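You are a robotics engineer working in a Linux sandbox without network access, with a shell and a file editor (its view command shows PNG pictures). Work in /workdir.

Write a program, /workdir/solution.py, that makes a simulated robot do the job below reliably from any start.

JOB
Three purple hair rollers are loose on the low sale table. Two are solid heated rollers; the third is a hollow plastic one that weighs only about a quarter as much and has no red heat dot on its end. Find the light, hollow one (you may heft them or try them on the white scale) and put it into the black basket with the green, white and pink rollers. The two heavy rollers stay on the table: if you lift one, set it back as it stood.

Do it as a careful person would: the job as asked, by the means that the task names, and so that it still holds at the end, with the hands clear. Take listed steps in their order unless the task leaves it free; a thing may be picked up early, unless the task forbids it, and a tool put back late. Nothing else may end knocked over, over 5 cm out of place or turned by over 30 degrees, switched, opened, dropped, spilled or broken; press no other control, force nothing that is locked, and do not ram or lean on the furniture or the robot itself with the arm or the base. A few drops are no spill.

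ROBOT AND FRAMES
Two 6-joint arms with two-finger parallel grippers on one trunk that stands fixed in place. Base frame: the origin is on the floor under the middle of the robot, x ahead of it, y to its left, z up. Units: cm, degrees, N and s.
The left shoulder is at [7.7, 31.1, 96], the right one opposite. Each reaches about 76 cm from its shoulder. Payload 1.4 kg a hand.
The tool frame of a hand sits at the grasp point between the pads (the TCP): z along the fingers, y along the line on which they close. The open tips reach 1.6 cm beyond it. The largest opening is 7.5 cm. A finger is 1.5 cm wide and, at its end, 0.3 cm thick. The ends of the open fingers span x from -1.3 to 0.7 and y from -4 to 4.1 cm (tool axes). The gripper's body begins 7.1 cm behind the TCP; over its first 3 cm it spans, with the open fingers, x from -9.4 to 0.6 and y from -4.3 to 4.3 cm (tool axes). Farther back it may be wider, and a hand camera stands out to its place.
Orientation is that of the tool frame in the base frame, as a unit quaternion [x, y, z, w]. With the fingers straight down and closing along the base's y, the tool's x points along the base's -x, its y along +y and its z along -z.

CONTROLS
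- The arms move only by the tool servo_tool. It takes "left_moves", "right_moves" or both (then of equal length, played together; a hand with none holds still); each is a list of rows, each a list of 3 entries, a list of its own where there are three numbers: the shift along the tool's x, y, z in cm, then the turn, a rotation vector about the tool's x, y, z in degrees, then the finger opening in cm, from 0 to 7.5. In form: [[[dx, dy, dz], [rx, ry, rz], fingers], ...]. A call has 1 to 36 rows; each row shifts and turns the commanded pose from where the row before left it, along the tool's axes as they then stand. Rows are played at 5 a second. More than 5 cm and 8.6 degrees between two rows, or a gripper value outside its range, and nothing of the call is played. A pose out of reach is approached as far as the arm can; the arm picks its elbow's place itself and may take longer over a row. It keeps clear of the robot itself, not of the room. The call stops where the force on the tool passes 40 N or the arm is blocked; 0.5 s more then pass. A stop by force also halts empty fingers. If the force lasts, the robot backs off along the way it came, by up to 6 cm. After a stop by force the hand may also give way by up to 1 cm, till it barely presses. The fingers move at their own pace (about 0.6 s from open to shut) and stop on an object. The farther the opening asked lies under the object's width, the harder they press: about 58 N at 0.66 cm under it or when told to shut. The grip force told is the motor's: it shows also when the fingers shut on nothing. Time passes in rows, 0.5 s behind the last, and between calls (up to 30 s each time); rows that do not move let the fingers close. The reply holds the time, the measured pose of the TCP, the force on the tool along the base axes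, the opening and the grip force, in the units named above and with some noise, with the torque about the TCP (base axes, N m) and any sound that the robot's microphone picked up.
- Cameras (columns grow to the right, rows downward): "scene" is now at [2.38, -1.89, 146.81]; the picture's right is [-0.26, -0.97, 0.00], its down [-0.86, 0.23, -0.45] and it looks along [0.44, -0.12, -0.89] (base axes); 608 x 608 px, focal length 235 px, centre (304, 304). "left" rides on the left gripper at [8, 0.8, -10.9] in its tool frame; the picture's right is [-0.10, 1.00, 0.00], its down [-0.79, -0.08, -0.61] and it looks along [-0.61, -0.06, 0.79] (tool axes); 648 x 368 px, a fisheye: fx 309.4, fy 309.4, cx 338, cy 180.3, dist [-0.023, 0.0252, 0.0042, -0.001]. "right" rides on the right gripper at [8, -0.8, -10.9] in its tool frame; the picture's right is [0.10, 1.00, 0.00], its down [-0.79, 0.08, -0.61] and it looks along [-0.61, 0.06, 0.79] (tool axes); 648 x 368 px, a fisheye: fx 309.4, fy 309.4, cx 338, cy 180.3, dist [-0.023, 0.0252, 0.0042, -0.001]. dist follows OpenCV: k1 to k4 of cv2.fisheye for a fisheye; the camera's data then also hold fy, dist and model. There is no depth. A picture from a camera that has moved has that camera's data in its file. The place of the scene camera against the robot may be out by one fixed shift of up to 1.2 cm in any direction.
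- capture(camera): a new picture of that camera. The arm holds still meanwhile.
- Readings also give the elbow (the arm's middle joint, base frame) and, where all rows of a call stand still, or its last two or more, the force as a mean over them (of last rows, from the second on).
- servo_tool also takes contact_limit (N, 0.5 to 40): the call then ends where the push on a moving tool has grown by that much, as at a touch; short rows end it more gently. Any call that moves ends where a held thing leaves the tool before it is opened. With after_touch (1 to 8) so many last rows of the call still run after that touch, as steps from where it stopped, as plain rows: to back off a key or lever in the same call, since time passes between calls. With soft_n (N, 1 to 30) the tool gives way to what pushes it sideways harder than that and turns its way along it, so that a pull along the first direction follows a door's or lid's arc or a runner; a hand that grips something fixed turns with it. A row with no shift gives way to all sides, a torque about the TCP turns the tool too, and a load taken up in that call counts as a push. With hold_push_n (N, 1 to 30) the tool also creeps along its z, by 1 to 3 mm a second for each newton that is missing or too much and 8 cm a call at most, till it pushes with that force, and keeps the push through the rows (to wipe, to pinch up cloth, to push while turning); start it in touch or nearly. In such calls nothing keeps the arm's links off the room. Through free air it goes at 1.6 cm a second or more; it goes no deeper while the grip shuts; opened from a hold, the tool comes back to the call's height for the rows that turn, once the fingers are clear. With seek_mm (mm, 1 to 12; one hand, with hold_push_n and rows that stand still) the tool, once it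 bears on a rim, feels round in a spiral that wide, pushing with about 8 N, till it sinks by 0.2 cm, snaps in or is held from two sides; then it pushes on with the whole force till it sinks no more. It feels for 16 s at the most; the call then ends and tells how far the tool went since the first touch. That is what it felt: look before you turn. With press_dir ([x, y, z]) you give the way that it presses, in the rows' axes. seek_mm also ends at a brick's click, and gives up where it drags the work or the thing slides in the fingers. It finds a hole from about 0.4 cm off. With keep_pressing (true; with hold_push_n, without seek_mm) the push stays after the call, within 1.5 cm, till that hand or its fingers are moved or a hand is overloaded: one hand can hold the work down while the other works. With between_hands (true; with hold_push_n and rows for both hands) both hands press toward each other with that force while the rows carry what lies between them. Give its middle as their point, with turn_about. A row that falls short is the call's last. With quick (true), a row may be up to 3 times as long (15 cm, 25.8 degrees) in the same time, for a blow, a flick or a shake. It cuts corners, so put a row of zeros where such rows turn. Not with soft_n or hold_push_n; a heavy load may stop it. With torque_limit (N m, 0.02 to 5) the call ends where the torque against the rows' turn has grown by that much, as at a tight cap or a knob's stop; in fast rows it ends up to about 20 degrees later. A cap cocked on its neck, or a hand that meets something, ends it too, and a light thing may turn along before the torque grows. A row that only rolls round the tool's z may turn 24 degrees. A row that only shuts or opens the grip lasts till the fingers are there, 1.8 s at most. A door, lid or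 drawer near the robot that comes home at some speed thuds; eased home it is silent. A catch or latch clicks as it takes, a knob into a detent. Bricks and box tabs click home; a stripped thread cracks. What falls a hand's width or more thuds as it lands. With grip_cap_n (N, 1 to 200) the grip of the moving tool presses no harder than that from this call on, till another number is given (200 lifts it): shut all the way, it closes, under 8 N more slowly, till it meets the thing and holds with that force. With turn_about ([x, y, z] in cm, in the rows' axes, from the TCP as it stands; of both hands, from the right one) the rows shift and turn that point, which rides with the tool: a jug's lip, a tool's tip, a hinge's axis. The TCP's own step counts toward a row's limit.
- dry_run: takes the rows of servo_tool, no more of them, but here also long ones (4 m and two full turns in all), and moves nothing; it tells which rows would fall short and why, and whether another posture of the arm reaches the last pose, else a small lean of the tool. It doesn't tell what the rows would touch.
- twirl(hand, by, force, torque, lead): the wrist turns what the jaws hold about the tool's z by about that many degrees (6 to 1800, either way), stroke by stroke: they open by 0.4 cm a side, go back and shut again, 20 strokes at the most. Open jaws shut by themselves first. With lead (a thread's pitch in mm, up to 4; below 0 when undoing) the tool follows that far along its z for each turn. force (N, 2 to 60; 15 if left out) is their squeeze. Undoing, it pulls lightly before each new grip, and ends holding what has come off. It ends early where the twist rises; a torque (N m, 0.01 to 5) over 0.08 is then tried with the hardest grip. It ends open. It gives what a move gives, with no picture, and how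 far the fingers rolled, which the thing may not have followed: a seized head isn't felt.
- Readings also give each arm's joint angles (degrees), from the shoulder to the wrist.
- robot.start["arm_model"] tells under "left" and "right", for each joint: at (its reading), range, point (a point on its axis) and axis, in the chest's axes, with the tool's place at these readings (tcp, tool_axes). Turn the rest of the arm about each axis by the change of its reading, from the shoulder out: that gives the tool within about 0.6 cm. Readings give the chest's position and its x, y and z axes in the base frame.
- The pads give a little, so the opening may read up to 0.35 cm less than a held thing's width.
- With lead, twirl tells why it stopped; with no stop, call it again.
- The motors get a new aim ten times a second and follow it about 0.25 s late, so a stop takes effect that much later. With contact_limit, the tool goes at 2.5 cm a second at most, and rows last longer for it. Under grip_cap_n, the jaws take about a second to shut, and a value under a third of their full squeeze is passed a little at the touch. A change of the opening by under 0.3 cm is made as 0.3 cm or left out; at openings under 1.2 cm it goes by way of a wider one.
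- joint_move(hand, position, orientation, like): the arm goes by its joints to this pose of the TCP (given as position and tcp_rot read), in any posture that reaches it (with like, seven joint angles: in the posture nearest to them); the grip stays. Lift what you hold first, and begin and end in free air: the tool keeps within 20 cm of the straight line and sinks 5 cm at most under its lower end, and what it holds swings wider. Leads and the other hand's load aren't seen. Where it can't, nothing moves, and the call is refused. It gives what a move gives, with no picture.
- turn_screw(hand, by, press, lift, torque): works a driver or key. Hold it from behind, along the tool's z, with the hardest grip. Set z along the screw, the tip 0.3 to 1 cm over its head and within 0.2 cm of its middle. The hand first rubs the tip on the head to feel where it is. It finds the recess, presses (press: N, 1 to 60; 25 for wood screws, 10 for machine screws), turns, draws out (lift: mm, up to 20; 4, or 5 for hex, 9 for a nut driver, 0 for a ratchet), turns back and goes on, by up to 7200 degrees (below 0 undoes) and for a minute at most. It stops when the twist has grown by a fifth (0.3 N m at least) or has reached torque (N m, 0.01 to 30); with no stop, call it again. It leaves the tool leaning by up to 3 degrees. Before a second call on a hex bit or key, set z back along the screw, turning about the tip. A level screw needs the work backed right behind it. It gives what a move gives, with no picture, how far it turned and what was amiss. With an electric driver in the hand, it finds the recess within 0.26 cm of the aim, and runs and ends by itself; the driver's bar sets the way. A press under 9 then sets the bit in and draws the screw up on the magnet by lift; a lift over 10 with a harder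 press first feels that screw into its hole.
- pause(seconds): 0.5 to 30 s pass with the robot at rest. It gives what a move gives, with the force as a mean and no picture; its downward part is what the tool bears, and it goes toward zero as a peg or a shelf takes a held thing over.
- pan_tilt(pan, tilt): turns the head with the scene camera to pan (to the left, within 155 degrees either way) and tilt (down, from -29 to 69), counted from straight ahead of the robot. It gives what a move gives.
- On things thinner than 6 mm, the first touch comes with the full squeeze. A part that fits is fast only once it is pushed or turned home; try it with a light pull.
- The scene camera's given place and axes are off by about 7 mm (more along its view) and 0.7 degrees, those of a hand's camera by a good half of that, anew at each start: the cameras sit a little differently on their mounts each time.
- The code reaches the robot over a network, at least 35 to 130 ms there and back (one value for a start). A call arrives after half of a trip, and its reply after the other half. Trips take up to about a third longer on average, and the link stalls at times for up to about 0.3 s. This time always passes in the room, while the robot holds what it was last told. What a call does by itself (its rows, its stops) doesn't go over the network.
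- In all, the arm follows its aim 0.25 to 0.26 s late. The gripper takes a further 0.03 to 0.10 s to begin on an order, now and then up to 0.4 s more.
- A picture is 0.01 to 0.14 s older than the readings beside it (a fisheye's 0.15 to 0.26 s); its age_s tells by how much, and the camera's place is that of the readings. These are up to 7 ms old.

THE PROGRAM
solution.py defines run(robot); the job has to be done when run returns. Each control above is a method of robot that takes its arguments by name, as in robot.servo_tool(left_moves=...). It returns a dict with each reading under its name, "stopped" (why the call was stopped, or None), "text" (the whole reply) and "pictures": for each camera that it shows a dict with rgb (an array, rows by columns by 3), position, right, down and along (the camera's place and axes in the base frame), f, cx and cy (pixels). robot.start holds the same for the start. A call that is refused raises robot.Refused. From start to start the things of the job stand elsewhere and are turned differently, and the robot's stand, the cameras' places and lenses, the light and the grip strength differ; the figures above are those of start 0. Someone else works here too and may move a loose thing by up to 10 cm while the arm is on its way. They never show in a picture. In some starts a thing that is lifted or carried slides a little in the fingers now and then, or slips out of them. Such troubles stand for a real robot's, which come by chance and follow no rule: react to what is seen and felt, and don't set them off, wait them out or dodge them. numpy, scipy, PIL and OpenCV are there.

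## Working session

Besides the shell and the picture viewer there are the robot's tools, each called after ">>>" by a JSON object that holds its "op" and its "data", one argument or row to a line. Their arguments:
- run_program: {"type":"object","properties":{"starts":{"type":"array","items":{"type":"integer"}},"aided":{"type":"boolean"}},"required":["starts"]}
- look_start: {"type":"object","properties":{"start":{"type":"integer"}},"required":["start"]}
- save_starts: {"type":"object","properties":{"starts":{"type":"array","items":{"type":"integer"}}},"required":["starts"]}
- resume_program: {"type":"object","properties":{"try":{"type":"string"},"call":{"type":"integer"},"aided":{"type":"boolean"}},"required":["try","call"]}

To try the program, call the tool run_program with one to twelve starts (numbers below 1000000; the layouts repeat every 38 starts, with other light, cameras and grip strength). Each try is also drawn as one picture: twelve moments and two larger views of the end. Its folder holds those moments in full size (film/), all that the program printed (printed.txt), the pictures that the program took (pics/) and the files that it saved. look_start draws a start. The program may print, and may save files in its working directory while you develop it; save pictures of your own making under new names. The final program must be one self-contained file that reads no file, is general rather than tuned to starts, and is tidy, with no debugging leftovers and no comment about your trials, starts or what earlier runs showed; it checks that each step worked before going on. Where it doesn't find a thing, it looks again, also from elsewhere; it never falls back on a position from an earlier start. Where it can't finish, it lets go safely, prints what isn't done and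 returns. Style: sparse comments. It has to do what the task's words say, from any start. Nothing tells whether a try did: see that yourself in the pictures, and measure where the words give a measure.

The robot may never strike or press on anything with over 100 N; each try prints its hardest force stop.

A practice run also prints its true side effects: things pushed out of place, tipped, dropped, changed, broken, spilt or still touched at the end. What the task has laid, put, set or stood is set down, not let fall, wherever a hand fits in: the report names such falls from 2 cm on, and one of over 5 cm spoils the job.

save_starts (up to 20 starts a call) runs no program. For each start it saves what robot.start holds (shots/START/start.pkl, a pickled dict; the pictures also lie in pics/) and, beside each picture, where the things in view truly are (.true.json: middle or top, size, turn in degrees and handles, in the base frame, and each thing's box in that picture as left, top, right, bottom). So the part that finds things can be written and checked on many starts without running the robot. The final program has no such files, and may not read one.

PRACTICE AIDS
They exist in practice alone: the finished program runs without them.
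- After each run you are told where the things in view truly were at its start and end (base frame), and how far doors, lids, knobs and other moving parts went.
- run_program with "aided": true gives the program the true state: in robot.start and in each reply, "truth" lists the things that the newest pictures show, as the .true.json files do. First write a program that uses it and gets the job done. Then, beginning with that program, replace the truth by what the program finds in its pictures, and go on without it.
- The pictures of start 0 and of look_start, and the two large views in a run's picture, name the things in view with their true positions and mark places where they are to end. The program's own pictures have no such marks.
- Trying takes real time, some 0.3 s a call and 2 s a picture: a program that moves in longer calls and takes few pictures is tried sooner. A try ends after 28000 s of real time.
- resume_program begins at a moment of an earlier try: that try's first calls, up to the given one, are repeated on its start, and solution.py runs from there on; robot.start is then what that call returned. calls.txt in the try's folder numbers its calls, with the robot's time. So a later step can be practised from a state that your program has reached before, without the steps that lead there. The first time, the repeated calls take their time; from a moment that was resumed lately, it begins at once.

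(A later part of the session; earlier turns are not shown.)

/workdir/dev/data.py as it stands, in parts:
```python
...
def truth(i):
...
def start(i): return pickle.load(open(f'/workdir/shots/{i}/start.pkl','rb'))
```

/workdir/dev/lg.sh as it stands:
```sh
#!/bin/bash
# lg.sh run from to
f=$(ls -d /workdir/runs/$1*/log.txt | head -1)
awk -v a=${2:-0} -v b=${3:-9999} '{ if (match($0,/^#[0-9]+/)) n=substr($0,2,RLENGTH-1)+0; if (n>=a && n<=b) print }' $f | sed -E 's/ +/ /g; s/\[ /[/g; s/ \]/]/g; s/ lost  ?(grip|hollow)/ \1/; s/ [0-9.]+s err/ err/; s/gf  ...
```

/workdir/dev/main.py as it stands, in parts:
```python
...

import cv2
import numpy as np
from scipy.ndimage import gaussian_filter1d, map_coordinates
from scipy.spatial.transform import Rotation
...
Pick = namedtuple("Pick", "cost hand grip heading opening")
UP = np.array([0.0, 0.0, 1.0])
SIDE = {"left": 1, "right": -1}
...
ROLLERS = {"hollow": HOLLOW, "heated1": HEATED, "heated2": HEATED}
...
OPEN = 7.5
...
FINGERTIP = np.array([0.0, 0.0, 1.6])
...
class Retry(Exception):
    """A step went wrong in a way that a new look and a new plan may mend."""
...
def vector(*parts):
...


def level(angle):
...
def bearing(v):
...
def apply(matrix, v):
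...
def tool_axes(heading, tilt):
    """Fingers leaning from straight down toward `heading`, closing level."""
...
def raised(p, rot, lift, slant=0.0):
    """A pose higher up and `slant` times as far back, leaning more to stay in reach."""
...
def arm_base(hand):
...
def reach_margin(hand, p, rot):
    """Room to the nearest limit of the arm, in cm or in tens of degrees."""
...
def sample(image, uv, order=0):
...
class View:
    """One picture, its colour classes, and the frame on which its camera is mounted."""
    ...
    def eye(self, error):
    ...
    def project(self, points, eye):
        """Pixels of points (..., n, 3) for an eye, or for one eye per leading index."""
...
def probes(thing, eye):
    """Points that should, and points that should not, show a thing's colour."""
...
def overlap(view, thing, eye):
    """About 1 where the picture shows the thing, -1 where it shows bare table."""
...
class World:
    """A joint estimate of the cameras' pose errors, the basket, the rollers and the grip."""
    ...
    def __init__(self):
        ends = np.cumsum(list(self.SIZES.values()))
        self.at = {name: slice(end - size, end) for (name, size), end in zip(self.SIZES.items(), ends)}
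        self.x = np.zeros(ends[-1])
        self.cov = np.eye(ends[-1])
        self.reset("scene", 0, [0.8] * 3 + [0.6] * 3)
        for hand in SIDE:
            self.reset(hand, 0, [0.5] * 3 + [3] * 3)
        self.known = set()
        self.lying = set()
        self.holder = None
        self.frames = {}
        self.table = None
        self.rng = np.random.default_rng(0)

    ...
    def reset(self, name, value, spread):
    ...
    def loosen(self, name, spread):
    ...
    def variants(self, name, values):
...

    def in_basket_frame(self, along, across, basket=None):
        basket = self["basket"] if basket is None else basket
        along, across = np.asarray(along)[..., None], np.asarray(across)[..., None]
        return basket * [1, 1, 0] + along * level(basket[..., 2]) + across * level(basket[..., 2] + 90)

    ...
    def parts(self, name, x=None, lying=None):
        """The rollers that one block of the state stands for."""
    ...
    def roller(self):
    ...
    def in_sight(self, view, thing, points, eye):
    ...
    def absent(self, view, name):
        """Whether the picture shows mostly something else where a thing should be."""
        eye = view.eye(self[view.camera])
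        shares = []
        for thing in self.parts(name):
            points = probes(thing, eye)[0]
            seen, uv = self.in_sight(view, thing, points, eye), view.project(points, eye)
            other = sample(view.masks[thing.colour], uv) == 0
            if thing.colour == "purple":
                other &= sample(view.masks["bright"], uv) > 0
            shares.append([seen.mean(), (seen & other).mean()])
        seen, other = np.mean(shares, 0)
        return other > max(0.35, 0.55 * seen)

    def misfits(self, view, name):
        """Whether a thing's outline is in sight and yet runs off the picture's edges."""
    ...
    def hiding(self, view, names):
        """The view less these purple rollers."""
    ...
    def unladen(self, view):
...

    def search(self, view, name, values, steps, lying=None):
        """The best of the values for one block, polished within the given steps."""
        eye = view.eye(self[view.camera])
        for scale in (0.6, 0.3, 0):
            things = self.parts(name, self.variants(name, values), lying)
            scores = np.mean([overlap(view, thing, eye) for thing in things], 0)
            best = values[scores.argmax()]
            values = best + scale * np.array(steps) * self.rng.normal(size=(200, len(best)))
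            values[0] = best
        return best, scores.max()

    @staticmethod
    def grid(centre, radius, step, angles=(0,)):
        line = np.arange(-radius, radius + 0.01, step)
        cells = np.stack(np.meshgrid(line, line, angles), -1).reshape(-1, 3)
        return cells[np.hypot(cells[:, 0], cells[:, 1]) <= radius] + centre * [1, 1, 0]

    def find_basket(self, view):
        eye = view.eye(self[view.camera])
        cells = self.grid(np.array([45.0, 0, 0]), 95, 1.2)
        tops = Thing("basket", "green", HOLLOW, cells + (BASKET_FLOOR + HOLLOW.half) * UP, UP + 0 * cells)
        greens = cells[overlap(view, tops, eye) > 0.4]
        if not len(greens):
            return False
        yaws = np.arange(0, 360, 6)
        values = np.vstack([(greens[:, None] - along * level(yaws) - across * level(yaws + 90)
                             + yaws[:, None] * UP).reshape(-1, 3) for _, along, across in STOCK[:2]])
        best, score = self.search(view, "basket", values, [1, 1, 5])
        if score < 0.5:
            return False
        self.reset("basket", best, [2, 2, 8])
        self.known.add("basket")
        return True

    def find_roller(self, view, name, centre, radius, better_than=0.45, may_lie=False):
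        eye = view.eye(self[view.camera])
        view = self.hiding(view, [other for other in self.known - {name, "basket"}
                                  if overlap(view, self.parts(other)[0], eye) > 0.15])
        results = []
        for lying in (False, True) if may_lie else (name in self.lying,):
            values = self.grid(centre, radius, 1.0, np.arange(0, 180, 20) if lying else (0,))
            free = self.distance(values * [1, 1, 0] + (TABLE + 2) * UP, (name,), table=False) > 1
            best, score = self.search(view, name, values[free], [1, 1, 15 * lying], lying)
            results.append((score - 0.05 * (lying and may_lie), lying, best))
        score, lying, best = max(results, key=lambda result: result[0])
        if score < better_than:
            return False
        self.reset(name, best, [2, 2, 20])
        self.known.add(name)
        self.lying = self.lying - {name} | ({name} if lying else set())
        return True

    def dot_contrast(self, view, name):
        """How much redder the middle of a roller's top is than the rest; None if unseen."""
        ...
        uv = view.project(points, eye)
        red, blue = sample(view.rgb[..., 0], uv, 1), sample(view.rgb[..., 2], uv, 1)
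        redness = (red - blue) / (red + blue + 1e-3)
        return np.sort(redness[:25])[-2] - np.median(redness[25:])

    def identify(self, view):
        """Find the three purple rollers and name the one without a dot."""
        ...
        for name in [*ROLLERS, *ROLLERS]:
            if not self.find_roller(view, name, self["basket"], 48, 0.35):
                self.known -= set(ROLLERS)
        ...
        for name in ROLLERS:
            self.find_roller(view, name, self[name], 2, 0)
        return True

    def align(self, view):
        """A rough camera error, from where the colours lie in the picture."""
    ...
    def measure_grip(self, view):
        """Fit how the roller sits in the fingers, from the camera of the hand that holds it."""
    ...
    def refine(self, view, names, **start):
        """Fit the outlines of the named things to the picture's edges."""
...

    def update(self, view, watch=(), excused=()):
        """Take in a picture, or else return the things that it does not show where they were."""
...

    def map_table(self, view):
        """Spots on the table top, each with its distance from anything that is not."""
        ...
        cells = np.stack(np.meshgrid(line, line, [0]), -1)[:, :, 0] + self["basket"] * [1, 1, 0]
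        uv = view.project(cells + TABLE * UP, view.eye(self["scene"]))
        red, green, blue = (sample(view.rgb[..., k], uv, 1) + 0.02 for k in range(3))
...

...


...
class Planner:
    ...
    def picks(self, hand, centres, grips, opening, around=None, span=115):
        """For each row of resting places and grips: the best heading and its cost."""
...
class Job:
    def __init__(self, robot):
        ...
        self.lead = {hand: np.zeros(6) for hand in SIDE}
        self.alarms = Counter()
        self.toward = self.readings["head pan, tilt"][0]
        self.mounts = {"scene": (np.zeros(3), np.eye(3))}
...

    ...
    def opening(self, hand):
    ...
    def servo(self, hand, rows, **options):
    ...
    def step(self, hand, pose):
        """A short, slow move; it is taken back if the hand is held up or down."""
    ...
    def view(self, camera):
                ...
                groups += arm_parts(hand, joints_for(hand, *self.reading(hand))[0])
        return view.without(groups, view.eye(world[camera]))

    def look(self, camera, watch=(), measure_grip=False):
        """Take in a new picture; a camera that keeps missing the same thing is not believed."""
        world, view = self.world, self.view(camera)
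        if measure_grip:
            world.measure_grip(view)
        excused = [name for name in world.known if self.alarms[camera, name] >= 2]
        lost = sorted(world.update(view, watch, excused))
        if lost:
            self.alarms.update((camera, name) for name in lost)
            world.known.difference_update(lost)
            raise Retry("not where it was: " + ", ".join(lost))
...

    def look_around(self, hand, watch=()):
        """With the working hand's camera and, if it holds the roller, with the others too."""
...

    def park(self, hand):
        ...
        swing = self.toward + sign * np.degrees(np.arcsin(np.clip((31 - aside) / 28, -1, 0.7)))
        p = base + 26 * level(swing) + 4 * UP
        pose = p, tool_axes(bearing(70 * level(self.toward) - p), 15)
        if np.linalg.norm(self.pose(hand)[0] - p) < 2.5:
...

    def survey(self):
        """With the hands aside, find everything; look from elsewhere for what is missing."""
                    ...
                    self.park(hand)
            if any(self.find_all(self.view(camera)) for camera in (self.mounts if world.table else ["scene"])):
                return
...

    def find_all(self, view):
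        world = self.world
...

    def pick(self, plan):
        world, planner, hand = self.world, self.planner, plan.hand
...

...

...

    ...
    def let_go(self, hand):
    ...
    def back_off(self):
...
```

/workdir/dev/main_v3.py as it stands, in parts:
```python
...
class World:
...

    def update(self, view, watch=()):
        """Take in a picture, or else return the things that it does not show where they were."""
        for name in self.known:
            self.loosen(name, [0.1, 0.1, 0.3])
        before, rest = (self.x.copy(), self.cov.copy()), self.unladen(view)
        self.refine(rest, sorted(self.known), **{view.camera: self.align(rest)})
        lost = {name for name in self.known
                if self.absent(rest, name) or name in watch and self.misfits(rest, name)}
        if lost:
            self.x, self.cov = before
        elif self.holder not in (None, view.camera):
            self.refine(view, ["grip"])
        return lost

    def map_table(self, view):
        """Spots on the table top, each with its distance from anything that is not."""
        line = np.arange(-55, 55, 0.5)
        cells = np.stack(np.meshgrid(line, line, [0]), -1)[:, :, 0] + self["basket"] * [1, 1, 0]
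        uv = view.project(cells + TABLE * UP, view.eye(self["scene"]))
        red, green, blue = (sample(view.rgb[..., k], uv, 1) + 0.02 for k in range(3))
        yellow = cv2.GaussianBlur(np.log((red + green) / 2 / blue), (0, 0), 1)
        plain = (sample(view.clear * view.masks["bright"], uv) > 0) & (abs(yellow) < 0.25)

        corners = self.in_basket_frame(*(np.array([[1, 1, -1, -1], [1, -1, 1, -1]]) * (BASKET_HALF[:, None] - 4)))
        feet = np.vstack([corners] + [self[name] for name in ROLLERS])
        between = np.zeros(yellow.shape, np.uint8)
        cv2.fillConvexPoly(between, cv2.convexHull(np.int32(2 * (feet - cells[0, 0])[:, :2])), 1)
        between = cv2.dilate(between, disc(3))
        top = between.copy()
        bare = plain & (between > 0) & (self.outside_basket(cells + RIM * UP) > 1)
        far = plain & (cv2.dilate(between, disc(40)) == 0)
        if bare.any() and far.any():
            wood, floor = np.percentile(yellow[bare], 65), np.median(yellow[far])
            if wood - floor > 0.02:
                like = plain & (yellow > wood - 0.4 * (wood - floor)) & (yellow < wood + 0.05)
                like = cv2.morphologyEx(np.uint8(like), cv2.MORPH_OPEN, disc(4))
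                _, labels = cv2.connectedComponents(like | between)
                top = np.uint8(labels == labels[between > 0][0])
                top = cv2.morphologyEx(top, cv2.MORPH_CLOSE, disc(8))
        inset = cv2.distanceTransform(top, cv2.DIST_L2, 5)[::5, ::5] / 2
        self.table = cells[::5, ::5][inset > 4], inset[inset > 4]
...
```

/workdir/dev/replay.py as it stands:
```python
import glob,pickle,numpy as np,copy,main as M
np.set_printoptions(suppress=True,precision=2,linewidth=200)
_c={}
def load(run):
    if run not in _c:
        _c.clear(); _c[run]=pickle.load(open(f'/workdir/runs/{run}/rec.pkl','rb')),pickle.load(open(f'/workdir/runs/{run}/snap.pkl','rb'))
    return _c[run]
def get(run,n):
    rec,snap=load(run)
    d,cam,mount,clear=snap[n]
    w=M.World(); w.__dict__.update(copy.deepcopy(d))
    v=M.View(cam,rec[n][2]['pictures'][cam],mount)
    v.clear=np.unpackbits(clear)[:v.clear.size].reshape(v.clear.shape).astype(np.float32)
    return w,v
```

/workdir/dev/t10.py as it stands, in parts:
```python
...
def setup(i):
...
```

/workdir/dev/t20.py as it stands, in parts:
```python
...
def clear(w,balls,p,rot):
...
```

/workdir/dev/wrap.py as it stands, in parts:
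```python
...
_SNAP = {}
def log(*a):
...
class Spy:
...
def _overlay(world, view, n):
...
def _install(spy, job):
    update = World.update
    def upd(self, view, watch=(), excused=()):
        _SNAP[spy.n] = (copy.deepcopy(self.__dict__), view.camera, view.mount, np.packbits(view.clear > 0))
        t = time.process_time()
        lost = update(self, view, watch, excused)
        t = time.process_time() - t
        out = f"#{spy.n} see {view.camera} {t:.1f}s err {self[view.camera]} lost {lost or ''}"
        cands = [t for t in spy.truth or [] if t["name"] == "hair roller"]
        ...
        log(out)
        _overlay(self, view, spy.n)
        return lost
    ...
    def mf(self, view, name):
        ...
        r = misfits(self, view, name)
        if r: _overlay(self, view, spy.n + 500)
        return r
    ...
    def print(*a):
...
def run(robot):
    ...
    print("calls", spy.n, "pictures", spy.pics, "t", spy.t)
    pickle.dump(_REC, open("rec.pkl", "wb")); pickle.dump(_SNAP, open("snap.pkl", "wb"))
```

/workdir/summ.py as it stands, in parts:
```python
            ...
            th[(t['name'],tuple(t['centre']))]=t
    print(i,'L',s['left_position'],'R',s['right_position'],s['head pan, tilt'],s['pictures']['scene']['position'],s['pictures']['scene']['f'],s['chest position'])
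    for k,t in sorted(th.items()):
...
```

```bash
cd /workdir; W=170 dev/lg.sh 012_start25 44 100 | sed -E 's/basket off.*//; s/F \[[^]]*\]//'; echo; echo ---; W=170 dev/lg.sh 012_start22 30 48 | sed -E 's/basket off.*//; s/F \[[^]]*\]//'
```

```text
#44 t=91.3 left 9 rows -> [61.96, 8.48, 79.69] op 7.5   miss [0.07 0.15 0.05] 0.3 gap 3.00 | fit hollow 39/40 |
#45 see left err [1.82 0.64 1.05 3.05 2.97 -0.08] hollow [65. 8.37 73.2] off [-0.3 -0.23 0.] tilt 0 
#46 t=93.3 left 6 rows -> [63.21, 8.12, 78.53] op 7.5   miss [0.25 -0.27 0.19] 0.5 gap 3.28 | fit hollow 38/40 |
#47 see left err [1.89 0.59 1.02 2.84 3.27 0.18] hollow [65.03 8.37 73.2] off [-0.27 -0.23 0.] tilt 0 
#48 t=98.2 left 3 rows -> [63.21, 8.07, 78.61] op 0.0  
PRINT Trying again: the fingers did not close on the roller
> back_off
#49 t=101.0 left 11 rows -> [62.95, 8.19, 83.88] op 0.0   miss [-0.17 0.09 -0.2] 0.6 gap 3.03 |
> survey
< route 0.0s [31.94 28.28 100.]
#50 t=106.4 left 24 rows -> [32.59, 27.07, 101.54] op 0.0   miss [-0.01 0.24 -0.01] 0.6 gap 18.36 | fit basket 142/144 |
#51 see scene err [-0.13 -0.09 -0.51 -0.51 -0.61 1.12] hollow [65.25 7.94 73.2] off [-1.95 0.24 0.] tilt 0 
#52 see left err [1.21 0.28 1.23 4.06 0.58 -0.43] hollow [65.33 7.98 73.2] off [-1.87 0.28 0.] tilt 0 
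#53 see right err [0.47 0.75 -0.03 1.18 1.36 -1.05] hollow [65.43 7.97 73.2] off [-1.77 0.27 0.] tilt 0 
< plan 15.6s left cost 1.36 grip [0.98 0. 1.13 41. 0.] heading -13 op 7.5
> pick
#54 t=124.5 left 3 rows -> [32.6, 27.0, 101.51] op 7.47  
< route 0.0s [60.44 9.11 82.5]
#55 t=129.9 left 23 rows -> [60.56, 8.62, 84.04] op 7.47   miss [0.13 -0.1 -0.18] 0.2 gap 3.36 |
#56 see scene err [-0.17 -0.13 -0.57 -0.56 -0.63 1.19] hollow [65.59 7.87 73.2] off [-1.61 0.17 0.] tilt 0 
#57 see left err [2.38 1.14 1.43 3.25 0.17 0.34] hollow [66.05 7.76 73.2] off [-1.15 0.06 0.] tilt 0 
< dot_contrast 0.0s 0.003
#58 t=133.6 left 12 rows -> [64.18, 7.06, 80.82] op 7.47   miss [-0.18 -0.02 0.02] 0.4 gap 3.21 | fit hollow 24/38 |
#59 see left err [2.4 0.76 0.65 2. 0.58 0.19] hollow [66.36 7.75 73.2] off [-0.84 0.05 0.] tilt 0 
#60 t=136.5 left 10 rows -> [66.62, 6.79, 77.61] op 7.47   miss [-0.06 -0.01 -0.35] 0.5 gap 2.55 | fit hollow 29/40 |
#61 see left err [2.71 0.56 0.67 1.69 0.04 -0.1] hollow [66.46 7.76 73.2] off [-0.74 0.06 0.] tilt 0 
#62 t=138.5 left 6 rows -> [67.68, 6.78, 77.24] op 7.47   miss [-0.11 0.1 0.26] 0.5 gap 2.07 | fit hollow 33/40 |
#63 see left err [3.12 0.4 0.81 1.77 -0.27 -0.51] hollow [66.63 7.83 73.2] off [-0.57 0.13 0.] tilt 0 
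#64 t=141.8 left 3 rows -> [67.48, 6.78, 76.76] op 4.14  
#65 t=144.0 left 8 rows -> [67.53, 6.68, 79.69] op 4.14   miss [0.12 -0.12 0.08] 0.1 gap 1.52 |
> put left fit grip 18/24 |
< measure_grip 0.0s [-0.03 0.04 1.21 40.51 0.24]
#66 see left err [3.3 0.34 0.76 1.73 -0.18 -0.61] lost off [-0.97 0.03 -0.16] tilt 2 
< place 0.7s [3.55 -15.33 -110.7 0. -0.02] cost 1.22
< route 0.1s [65.82 7.65 77.] [65.82 7.65 82.] [49.36 -1.74 82.] [49.36 -1.74 77.] [49.36 -1.74 76.91]
#67 t=152.8 left 36 rows -> [48.53, -3.17, 84.42] op 4.14  
#68 t=155.0 left 8 rows -> [48.51, -3.33, 80.08] op 4.14   miss [0.22 0.08 0.41] 0.7 gap 3.04 | fit grip 12/12 |
< measure_grip 0.0s [-0.04 0. 1.27 39.74 0.22]
#69 see left err [3.3 0.34 0.76 1.73 -0.18 -0.61] lost off [0.79 0.51 -1.9] tilt 7 
#70 see scene err [-0.3 -0.24 -0.36 -0.47 -0.62 1.29] lost held [3.02 0.62 0.98 1.75 -0.14 -0.61] off [0.9 0. -1.85] tilt 7 
#71 see left err [3.02 0.62 0.98 1.75 -0.14 -0.61] lost off [0.9 0. -1.85] tilt 7 
#72 see right err [0.22 0.73 0.04 1.23 1.34 -0.96] lost held [2.98 0.59 0.96 1.81 -0.33 -0.52] off [0.87 0. -1.81] tilt 7 
#73 t=157.9 left 7 rows -> [48.18, -2.84, 77.68] op 4.14   miss [-0.13 0.01 -0.32] 0.4 gap 2.61 | fit grip 10/11 |
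#74 see scene err [-0.27 -0.17 -0.32 -0.43 -0.64 1.29] lost held [2.96 0.57 0.98 1.82 -0.21 -0.53] off [0.89 -0.02 -1.69] tilt 6 
#75 see left err [2.51 0.24 0.65 0.59 -0.23 -2.16] lost off [0.57 -0.03 -1.15] tilt 6 
#76 see right err [0.23 0.7 0.05 1.26 1.33 -0.91] lost held [2.51 0.24 0.65 0.58 -0.25 -2.16] off [0.57 -0.04 -1.15] tilt 6 
#77 t=160.6 left 6 rows -> [48.65, -2.68, 76.36] op 4.14   miss [-0.05 0.15 0.13] 0.3 gap 1.87 | fit grip 9/11 |
#78 see scene err [-0.21 -0.12 -0.25 -0.38 -0.63 1.32] lost held [2.46 0.22 0.77 0.63 -0.27 -2.15] off [0.69 0.08 -1.23] tilt 6 
#79 see left err [2.41 0.24 0.8 1.11 -0.16 -2.69] lost off [0.7 0.05 -1.22] tilt 6 
#80 see right err [0.22 0.7 0.06 1.28 1.32 -0.91] lost held [2.41 0.25 0.8 1.11 -0.17 -2.69] off [0.7 0.05 -1.22] tilt 6 
> let_go left
#81 t=162.8 left 3 rows -> [48.7, -2.78, 76.55] op 5.84  
#82 t=166.1 left 14 rows -> [48.82, -2.61, 84.19] op 5.84   miss [0.07 0.02 -0.2] 0.3 gap 3.07 |
> survey
< route 0.0s [31.94 28.28 100.]
#83 t=171.3 left 23 rows -> [33.21, 26.69, 101.69] op 5.84   miss [-0.05 0.1 0.3] 0.3 gap 18.66 | fit basket 142/144 |
#84 see scene err [-0.1 -0.16 -0.31 -0.42 -0.63 1.36] hollow [49.6 -1.77 73.2] off [1.1 1.13 1.1] tilt 90 
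#85 see left err [1.38 -0.35 0.25 2.05 0.31 0.27] hollow [49.54 -1.76 73.2] off [1.04 1.14 1.1] tilt 90 
#86 see right err [0.41 0.69 0.04 1.29 1.27 -0.85] hollow [49.54 -1.76 73.2] off [1.04 1.14 1.1] tilt 90 
< plan 15.9s right cost 0.60 grip [0.36 0. 1.46 14. 0.] heading 76 op 7.5
> pick
#87 t=189.4 right 3 rows -> [31.57, -33.68, 100.01] op 7.5  
< route 0.0s [49.07 -3.58 82.5]
#88 t=194.8 right 24 rows -> [50.02, -3.47, 82.68] op 7.5   miss [0.17 -0.08 0.05] 0.6 gap 3.11 |
#89 see scene err [-0.07 -0.15 -0.37 -0.44 -0.63 1.37] hollow [49.57 -1.59 73.2] off [1.07 1.31 1.1] tilt 90 
#90 see right err [0.09 -0.67 0.1 0.68 1.92 -0.84] hollow [49.21 -1.78 73.2] off [0.71 1.12 1.1] tilt 90 
< dot_contrast 0.0s 0.133
PRINT Trying again: this roller has a red dot
> back_off
> survey
< route 0.0s [31.72 -33.78 100.]
#91 t=200.8 right 24 rows -> [31.27, -33.18, 100.18] op 7.5   miss [-0.1 0.03 0.05] 0.8 gap 18.40 |
#93 pan_tilt {'pan': -19.49643138128995, 'tilt': 52}
< route 0.0s [30.72 21.95 100.]
#94 t=204.2 left 6 rows -> [31.96, 21.23, 100.63] op 5.84   miss [0.26 -0.03 0.01] 0.3 gap 18.36 |
< route 0.0s [28.69 -42.69 100.]
#95 t=206.3 right 8 rows -> [28.35, -41.9, 99.71] op 7.5   miss [-0.1 0.17 -0.43] 0.8 gap 17.89 |
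#97 pan_tilt {'pan': -46.163098047956616, 'tilt': 52}
< route 0.0s [25.9 -46.73 100.]
#98 t=209.8 right 6 rows -> [25.76, -46.2, 100.15] op 7.5   miss [0.06 -0.1 0.02] 0.1 gap 18.38 |
#100 pan_tilt {'pan': 7.1702352853767195, 'tilt': 52}
< route 0.0s [31.43 24.6 100.]

---

#30 see scene err [0.07 -1.51 -1.59 0.04 -0.68 0.06] lost {'hollow'} hollow [64.42 6.46 73.2] off [-1.18 2.46 0.] tilt 0 
#30 see scene err [0.09 -1.68 -1.63 -0.07 -0.68 0.06] hollow [65.1 3.9 73.2] off [-0.5 -0.1 0.] tilt 0 
#31 see left err [0.07 -0.14 -0.62 0.79 -1.03 -0.91] hollow [65.13 3.98 73.2] off [-0.47 -0.02 0.] tilt 0 
#32 see right err [0.07 -0.6 0.48 0.81 2.66 1.33] hollow [65.12 3.96 73.2] off [-0.48 -0.04 0.] tilt 0 
< plan 2.4s left cost 2.97 grip [1.57 0. 3.21 65. 0.] heading -73 op 5.800000000000001
> pick
#33 t=71.2 left 3 rows -> [31.99, 26.72, 99.69] op 5.75  
< route 0.0s [62.9 11.06 81.7]
#34 t=76.6 left 24 rows -> [63.23, 10.77, 81.37] op 5.75   miss [0.01 0.21 -0.13] 0.4 gap 3.66 |
#35 see scene err [0.07 -1.73 -1.67 -0.12 -0.7 0.05] hollow [65.08 3.96 73.2] off [-0.52 -0.04 0.] tilt 0 
#36 see left err [0.09 -0.27 -0.75 1.06 -0.72 -0.6] hollow [65.13 3.94 73.2] off [-0.47 -0.06 0.] tilt 0 
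#37 t=79.7 left 9 rows -> [63.8, 8.42, 79.33] op 5.75   miss [-0.18 -0.1 0.1] 0.4 gap 2.19 | fit hollow 21/21 |
#38 see left err [0.13 -0.26 -0.61 1.21 -0.98 -0.52] hollow [65.18 3.94 73.2] off [-0.42 -0.06 0.] tilt 0 
#39 t=82.2 left 8 rows -> [64.77, 6.63, 77.24] op 5.75   miss [0.15 -0. 0.21] 0.3 gap 1.48 | fit hollow 0/0 |
#40 see left err [0.08 -0.26 -0.65 1.19 -0.92 -0.55] hollow [65.18 3.95 73.2] off [-0.42 -0.05 0.] tilt 0 
#41 t=84.2 left 6 rows -> [64.76, 5.56, 75.66] op 5.75   miss [-0.19 -0.03 -0.1] 0.4 gap 0.51 | fit hollow 10/11 |
#42 see left err [0.12 -0.28 -0.66 1.23 -0.86 -0.65] hollow [65.21 3.93 73.2] off [-0.39 -0.07 0.] tilt 0 
#43 t=87.0 left 3 rows -> [65.03, 5.59, 75.91] op 1.9  stopped in row 2 (left hand): the held thing left the tool; the commanded pose is now the measur
PRINT Trying again: the move was stopped in row 2 (left hand): the held thing left the tool; the commanded pose is now the measured one
> back_off
#44 t=88.4 left 3 rows -> [65.01, 5.57, 75.91] op 3.48  
#45 t=91.9 left 15 rows -> [64.87, 5.52, 84.13] op 3.48   miss [-0.14 -0.04 -0.58] 0.6 gap 3.08 |
> survey
< route 0.0s [31.8 26.8 100.]
#46 t=97.5 left 25 rows -> [32.29, 27.07, 99.84] op 3.48   miss [0.07 0.25 0.44] 1.1 gap 18.78 | fit basket 144/144 |
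#47 see scene err [0.12 -1.87 -1.7 -0.2 -0.72 -0.] hollow [65.18 3.66 73.2] off [-0.72 1.06 0.] tilt 0 
#48 see left err [0.06 -0.14 -0.82 0.92 -0.9 -1.28] hollow [65.25 3.73 73.2] off [-0.65 1.13 0.] tilt 0 
```

```bash
cd /workdir/dev; python - <<'EOF'
s=open('main.py').read()
def rep(a,b,n=1):
    global s
    assert s.count(a)==n,(a,s.count(a))
    s=s.replace(a,b)
def between(a,b,new):
    global s
    i=s.index(a); j=s.index(b,i); s=s[:i]+new+s[j:]
rep('''        self.lying = set()
        self.holder = None
''','''        self.lying = set()
        self.alarms = {name: Counter() for name in self.SIZES}
        self.holder = None
''')
between('    def search(self, view, name','    @staticmethod\n    def grid','''    def search(self, views, name, values, steps, lying=None):
        """The best of the values for one block, polished within the given steps."""
        for scale in (0.6, 0.3, 0):
            things = self.parts(name, self.variants(name, values), lying)
            scores = sum(overlap(view, thing, self.eye(view)) for view in views for thing in things)
            best = values[scores.argmax()]
            values = best + scale * np.array(steps) * self.rng.normal(size=(200, len(best)))
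            values[0] = best
        return best, scores.max() / len(things)

    def found(self, name, value, spread):
        if np.linalg.norm((value - self[name])[:2]) > 1.5:
            self.alarms[name].clear()
        self.reset(name, value, spread)
        self.known.add(name)

''')
rep('''        best, score = self.search(view, "basket", values, [1, 1, 5])
        if score < 0.5:
            return False
        self.reset("basket", best, [2, 2, 8])
        self.known.add("basket")
''','''        best, score = self.search([view], "basket", values, [1, 1, 5])
        if score < 0.5:
            return False
        self.found("basket", best, [2, 2, 8])
''')
between('    def find_roller(self','        results = []','''    def find_roller(self, views, name, centre, radius, better_than=0.45, may_lie=False):
        views = [self.hiding(view, [other for other in self.known - {name, "basket"}
                                    if overlap(view, self.parts(other)[0], self.eye(view)) > 0.15])
                 for view in views]
''')
rep('for lying in (False, True) if may_lie else (name in self.lying,):','for lying in {False, may_lie}:')
rep('best, score = self.search(view, name, values[free]','best, score = self.search(views, name, values[free]')
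rep('results.append((score - 0.05 * (lying and may_lie), lying, best))','results.append((score - 0.15 * lying, lying, best))')
rep('''        self.reset(name, best, [2, 2, 20])
        self.known.add(name)
        self.lying''','''        self.found(name, best, [2, 2, 20])
        self.lying''')
rep('if not self.find_roller(view, name, self["basket"], 48, 0.35):','if not self.find_roller([view], name, self["basket"], 48, 0.35):')
rep('self.find_roller(view, name, self[name], 2, 0)','self.find_roller([view], name, self[name], 2, 0)')
rep('''        red, blue = sample(view.rgb[..., 0], uv, 1), sample(view.rgb[..., 2], uv, 1)
        redness''','''        red, green, blue = (sample(view.rgb[..., k], uv, 1) for k in range(3))
        if np.mean(blue[25:] > 1.15 * green[25:]) < 0.8:
            return None
        redness''')
s=s.replace('view.eye(self[view.camera])','self.eye(view)').replace('view.eye(self["scene"])','self.eye(view)').replace('view.eye(world[camera])','world.eye(view)')
rep('''    def in_basket_frame(''','''    def eye(self, view):
        return view.eye(self[view.camera])

    def in_basket_frame(''')
between('    def update(self, view','    def map_table','''    def update(self, view, watch=()):
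        """Take in a picture, or else forget and return the things that are not where they were.

        A camera that has twice missed a thing which had not moved is no longer believed.
        """
        for name in self.known:
            self.loosen(name, [0.1, 0.1, 0.3])
        before, rest = (self.x.copy(), self.cov.copy()), self.unladen(view)
        self.refine(rest, sorted(self.known), **{view.camera: self.align(rest)})
        lost = [name for name in sorted(self.known) if self.alarms[name][view.camera] < 2
                and (self.absent(rest, name) or name in watch and self.misfits(rest, name))]
        for name in lost:
            self.alarms[name][view.camera] += 1
            self.known.remove(name)
        if lost:
            self.x, self.cov = before
        elif self.holder not in (None, view.camera):
            self.refine(view, ["grip"])
        return lost

    def find_all(self, views):
        """Find everything anew, near where it was if it still seems to be there."""
        rollers = [name for name in ROLLERS if name != "hollow" or not self.holder]
        for name in self.known:
            self.loosen(name, [0.7, 0.7, 3])
        for view in views:
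            self.update(view, ["basket"])
        rests = [self.unladen(view) for view in views]
        if "basket" not in self.known and not self.find_basket(rests[0]):
            return False
        if self.table:
            for name in sorted(rollers, key=self.known.__contains__):
                area = (self[name], 3) if name in self.known else (self["basket"], 50)
                self.find_roller(rests, name, *area, may_lie=True)
        elif not self.identify(rests[0]):
            return False
        for view in views:
            self.update(view)
        if self.known != {"basket", *rollers}:
            return False
        if not self.table:
            self.map_table(rests[0])
        return True

''')
rep('        self.alarms = Counter()\n','')
between('    def look(self, camera','    def look_around','''    def look(self, camera, watch=(), measure_grip=False):
        view = self.view(camera)
        if measure_grip:
            self.world.measure_grip(view)
        lost = self.world.update(view, watch)
        if lost:
            raise Retry("not where it was: " + ", ".join(lost))
        return view

''')
between('            if any(self.find_all(','                return\n','''            if world.find_all([self.view(camera) for camera in self.mounts]):
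''')
between('    def find_all(self, view):','    def pick(self, plan)','')
rep('''                    for hand in SIDE:
                        self.look(hand)
''','')
rep('''        p = base + 26 * level(swing) + 4 * UP
        pose = p, tool_axes(bearing(70 * level(self.toward) - p), 15)''','''        p = base + 31 * level(swing) + 7 * UP
        pose = p, tool_axes(bearing(65 * level(self.toward + 10) - p), 32)''')
open('main.py','w').write(s)
s=open('wrap.py').read()
rep('def upd(self, view, watch=(), excused=()):','def upd(self, view, watch=()):')
rep('lost = update(self, view, watch, excused)','lost = update(self, view, watch)')
rep('''        _SNAP[spy.n] = (copy''','''        if not self.known: return update(self, view, watch)
        if view.n not in _SNAP: _SNAP[view.n] = (copy''')
rep('out = f"#{spy.n} see','out = f"#{view.n} see')
rep('_overlay(self, view, spy.n)','_overlay(self, view, view.n)')
s=s.replace('spy.n + 500','view.n + 500')
rep('''    update = World.update
''','''    vinit = View.__init__
    def vi(self, *a):
        vinit(self, *a); self.n = spy.n
    View.__init__ = vi
    search = World.search
    def se(self, views, name, values, steps, lying=None):
        r = search(self, views, name, values, steps, lying)
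        if len(views) > 1 and name == "hollow": log(f"   fit search {'lying' if lying else 'up'} {r[0]} {r[1]:.2f}")
        return r
    World.search = se
    update = World.update
''')
rep('''pickle.dump(_REC, open("rec.pkl", "wb"))''','''pickle.dump([(a, b, {**r, "pictures": {c: {**p, "rgb": cv2.imencode(".jpg", p["rgb"][..., ::-1], [cv2.IMWRITE_JPEG_QUALITY, 98, cv2.IMWRITE_JPEG_SAMPLING_FACTOR, cv2.IMWRITE_JPEG_SAMPLING_FACTOR_444])[1]} for c, p in (r.get("pictures") or {}).items()}}) for a, b, r in _REC], open("rec.pkl", "wb"))''')
open('wrap.py','w').write(s)
s=open('replay.py').read()
rep("v=M.View(cam,rec[n][2]['pictures'][cam],mount)","v=M.View(cam,pic(rec[n][2]['pictures'][cam]),mount)")
s+='''import cv2
def pic(p): return p if p['rgb'].ndim==3 else {**p,'rgb':cv2.imdecode(p['rgb'],1)[...,::-1].copy()}
'''
open('replay.py','w').write(s)
EOF
sed -n '/    def park/,/    def pick(/p' main.py
cat > exp_tips.py <<'EOF'

def _do(self):
    world, planner = self.world, self.planner
    global GRIP_FORCE
    for ahead, below, force in ((0.2, 1.2, 20), (0.8, 1.2, 3), (0.2, 2.1, 4), (0.5, 1.2, 6), (-0.4, 2.1, 20)):
        for attempt in range(2):
            try:
                self.back_off(); self.survey()
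                if "hollow" in world.lying: return
                tilts = np.arange(53, 66, 3.0)
                grips = np.c_[FINGERTIP + apply(tool_axes(0, tilts).swapaxes(-1, -2), vector(ahead + 0 * tilts, 0, -below)), tilts, 0 * tilts]
                opts = [(c, h, g, a) for h in SIDE for g, a, c in zip(grips, *planner.picks(h, world.roller().centre, grips, OPEN))]
                plan = Pick(*min(opts, key=lambda o: o[0]), OPEN); hand = plan.hand
                GRIP_FORCE = force
                self.pick(plan)
                ops = [self.opening(hand)]
                self.step(hand, raised(*self.pose(hand), -1.8))
                for k in range(3):
                    self.servo(hand, [self.rest(hand)] * 15); ops.append(self.opening(hand))
                self.look(hand, measure_grip=True)
                print("held", ahead, below, force, ops, world["grip"] - plan.grip)
                p, rot = self.pose(hand)
                self.step(hand, (p + (73.2 - (p + rot @ world["grip"][:3])[2]) * UP, rot))
                self.let_go(hand)
                break
            except Retry as e:
                print("retry", ahead, below, force, e)
                if "not where" not in str(e): break
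Job.do = _do
EOF
cat main.py wrap.py exp_tips.py > ../solution.py; python -c "import main"
```

```text
    def park(self, hand):
        """Beside the head camera's line of sight to the table, the hand camera facing it."""
        base, sign = arm_base(hand), SIDE[hand]
        aside = sign * base @ level(self.toward + 90)
        swing = self.toward + sign * np.degrees(np.arcsin(np.clip((31 - aside) / 28, -1, 0.7)))
        p = base + 31 * level(swing) + 7 * UP
        pose = p, tool_axes(bearing(65 * level(self.toward + 10) - p), 32)
        if np.linalg.norm(self.pose(hand)[0] - p) < 2.5:
            return
        if "basket" in self.world.known:
            self.travel(hand, pose)
        else:
            self.move(hand, [pose])

    def survey(self):
        """With the hands aside, find everything; look from elsewhere for what is missing."""
        world = self.world
        pan, tilt = self.readings["head pan, tilt"]
        for k, offset in enumerate((0, 0, -20, 20, -40, 40)):
            if k:
                if "basket" in world.known:
                    self.toward = float(np.clip(bearing(world["basket"]) + offset / 3, -50, 10))
                    pan = self.toward
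                self.readings.update(self.robot.pan_tilt(pan=float(pan + offset), tilt=52))
                world.loosen("scene", [0.5] * 3 + [0.3] * 3)
            for hand in SIDE:
                if hand != world.holder or k:
                    self.park(hand)
            if world.find_all([self.view(camera) for camera in self.mounts]):
                return
        if not (world.table and "basket" in world.known and (world.holder or "hollow" in world.known)):
            raise GiveUp("could not find the basket and the hollow roller")

    def pick(self, plan):
```

```bash
cd /workdir/dev; cat > t22.py <<'EOF'
import main as M, numpy as np, t10, cv2
from main import *
from scipy.spatial.transform import Rotation as R
np.set_printoptions(suppress=True,precision=2,linewidth=160)
S=[t10.setup(i) for i in range(38)]
def park(j,hand,out,up,tilt,side,aim):
    base, sign = arm_base(hand), SIDE[hand]
    aside = sign * base @ level(j.toward + 90)
    swing = j.toward + sign * np.degrees(np.arcsin(np.clip((side - aside) / 28, -1, 0.7)))
    p = base + out * level(swing) + up * UP
    return p, tool_axes(bearing(65 * level(j.toward + aim) - p), tilt)
for par in ((26,4,15,31,0),(31,7,32,31,10),(31,7,32,28,10),(33,4,35,28,10),(33,7,30,28,14)):
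    hid=[];vis=[];mg=[];bs=[]
    for j,w,T in S:
        P={h:park(j,h,*par) for h in SIDE}
        pics=j.robot.start['pictures']
        for h,(p,rot) in P.items():
            j.readings[h+'_position']=p; j.readings[h+'_tcp_rot']=R.from_matrix(rot).as_quat()
            ax=rot@j.mounts[h][1]; pics[h]={**pics[h],'position':p+rot@j.mounts[h][0],'right':ax[:,0],'down':ax[:,1],'along':ax[:,2]}
            mg.append(reach_margin(h,p,rot))
        v=j.view('scene'); ring=level(np.arange(0,360,20))
        pts=np.vstack([w.roller().centre+12*ring]+[w.parts(n)[0].centre+4*ring for n in ('heated1','heated2')]+[t.centre+3*UP+3*ring for t in w.parts('basket')])
        hid.append((sample(v.clear,v.project(pts,w.eye(v)))==0).sum())
        r=[];b=[]
        for h in SIDE:
            v=j.view(h); e=w.eye(v)
            f=lambda t:w.in_sight(v,t,probes(t,e)[0],e).mean()
            r.append(f(w.roller())); b.append(np.mean([f(t) for t in w.parts('basket')]))
        vis.append(r); bs.append(b)
    vis=np.array(vis)
    print(par,'hidden',np.count_nonzero(hid),max(hid),'vis',vis.mean(0),(vis.max(1)>0.7).mean(),'basket',np.mean(bs,0),'margin',min(mg))
EOF
python t22.py
```

```text
(26, 4, 15, 31, 0) hidden 1 38 vis [0.53 0.33] 0.42105263157894735 basket [0.6  0.79] margin 0.6865435294815654
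(31, 7, 32, 31, 10) hidden 1 1 vis [0.97 0.33] 0.9736842105263158 basket [0.64 0.89] margin -1.4139260692648592
(31, 7, 32, 28, 10) hidden 9 20 vis [0.97 0.4 ] 0.9736842105263158 basket [0.71 0.9 ] margin -1.0606871129112605
(33, 4, 35, 28, 10) hidden 11 20 vis [0.97 0.3 ] 0.9736842105263158 basket [0.6  0.86] margin -0.8055690194499562
(33, 7, 30, 28, 14) hidden 10 14 vis [0.96 0.38] 0.9473684210526315 basket [0.72 0.91] margin -1.3767623970414178
```

```bash
cd /workdir/dev; python - <<'EOF'
s=open('t22.py').read()
s=s.replace("def park(j,hand,out,up,tilt,side,aim):","def park(j,hand,out,up,tilt,side,aim,lim):")
s=s.replace("tool_axes(bearing(65 * level(j.toward + aim) - p), tilt)","tool_axes(swing+np.clip(bearing(65 * level(j.toward + aim) - p)-swing,-lim,lim), tilt)")
s=s.replace("((26,4,15,31,0),(31,7,32,31,10),(31,7,32,28,10),(33,4,35,28,10),(33,7,30,28,14))","((31,7,32,31,10,60),(31,7,32,31,10,45),(31,7,32,32,10,45),(31,4,32,32,10,50),(29,5,30,32,10,50))")
s=s.replace("mg.append(reach_margin(h,p,rot))","mg.append(reach_margin(h,p,rot)); PP.append((h,p))").replace("hid=[];","PP=[];hid=[];")
s+="\n    for h in SIDE: a=np.array([p for k,p in PP if k==h]); print('   ',h,a.min(0),a.max(0))\n"
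open('t22.py','w').write(s)
EOF
python t22.py
```

```text
(31, 7, 32, 31, 10, 60) hidden 2 17 vis [0.97 0.32] 0.9736842105263158 basket [0.64 0.91] margin 1.4868422819863611
    left [ 31.92  12.99 103.  ] [ 37.    37.43 103.  ]
    right [ 14.84 -59.71 103.  ] [ 37.   -25.57 103.  ]
(31, 7, 32, 31, 10, 45) hidden 2 20 vis [0.97 0.37] 0.9736842105263158 basket [0.64 0.91] margin 2.2161539634955316
    left [ 31.92  12.99 103.  ] [ 37.    37.43 103.  ]
    right [ 14.84 -59.71 103.  ] [ 37.   -25.57 103.  ]
(31, 7, 32, 32, 10, 45) hidden 1 17 vis [0.97 0.36] 0.9736842105263158 basket [0.62 0.9 ] margin 2.282451032811578
    left [ 32.52  13.95 103.  ] [ 36.99  38.5  103.  ]
    right [ 13.6  -60.05 103.  ] [ 37.   -26.67 103.  ]
(31, 4, 32, 32, 10, 50) hidden 1 20 vis [0.97 0.26] 0.9473684210526315 basket [0.52 0.79] margin 2.2203268647759766
    left [ 32.52  13.95 100.  ] [ 36.99  38.5  100.  ]
    right [ 13.6  -60.05 100.  ] [ 37.   -26.67 100.  ]
(29, 5, 30, 32, 10, 50) hidden 1 20 vis [0.97 0.26] 0.9473684210526315 basket [0.52 0.8 ] margin 1.9209375380508327
    left [ 30.81  14.99 101.  ] [ 34.99  37.96 101.  ]
    right [ 13.11 -58.12 101.  ] [ 35.   -26.88 101.  ]
```

```bash
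cd /workdir/dev; python - <<'EOF'
s=open('main.py').read()
def rep(a,b,n=1):
    global s
    assert s.count(a)==n,(a,s.count(a))
    s=s.replace(a,b)
rep('(31 - aside) / 28','(32 - aside) / 28')
rep('''        pose = p, tool_axes(bearing(65 * level(self.toward + 10) - p), 32)''','''        facing = np.clip(bearing(65 * level(self.toward + 10) - p), swing - 50, swing + 50)
        pose = p, tool_axes(facing, 32)''')
open('main.py','w').write(s)
from data import *
print([(i,round(start(i)['head pan, tilt'][0]),round(np.degrees(np.arctan2(*truth(i)['basket'][1::-1])))) for i in range(38)])
print([(np.round(start(i)['left_position']),np.round(start(i)['right_position'])) for i in range(38) if start(i)['head pan, tilt'][0]<-30])
EOF
cat main.py wrap.py exp_tips.py > ../solution.py
```

```text
[(0, -15, -8), (1, -8, -5), (2, -5, -9), (3, -6, -19), (4, -19, -16), (5, -8, -11), (6, -20, -11), (7, -2, -17), (8, -17, -15), (9, -1, -6), (10, -17, -12), (11, -14, -15), (12, -10, -3), (13, 3, -16), (14, 3, -11), (15, -17, -20), (16, 5, -6), (17, -22, -15), (18, -11, -3), (19, 9, -7), (20, 7, -8), (21, 8, -12), (22, -8, -11), (23, 0, -15), (24, -12, -14), (25, -5, -19), (26, -19, -14), (27, -18, -13), (28, -44, -55), (29, 1, -12), (30, -18, -18), (31, -18, -10), (32, -7, -13), (33, -16, -16), (34, -8, -11), (35, -9, -9), (36, -19, -13), (37, -37, -60)]
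[(array([27., -1., 99.]), array([ 25., -30.,  99.])), (array([31., 30., 99.]), array([ 16., -54.,  99.]))]
```

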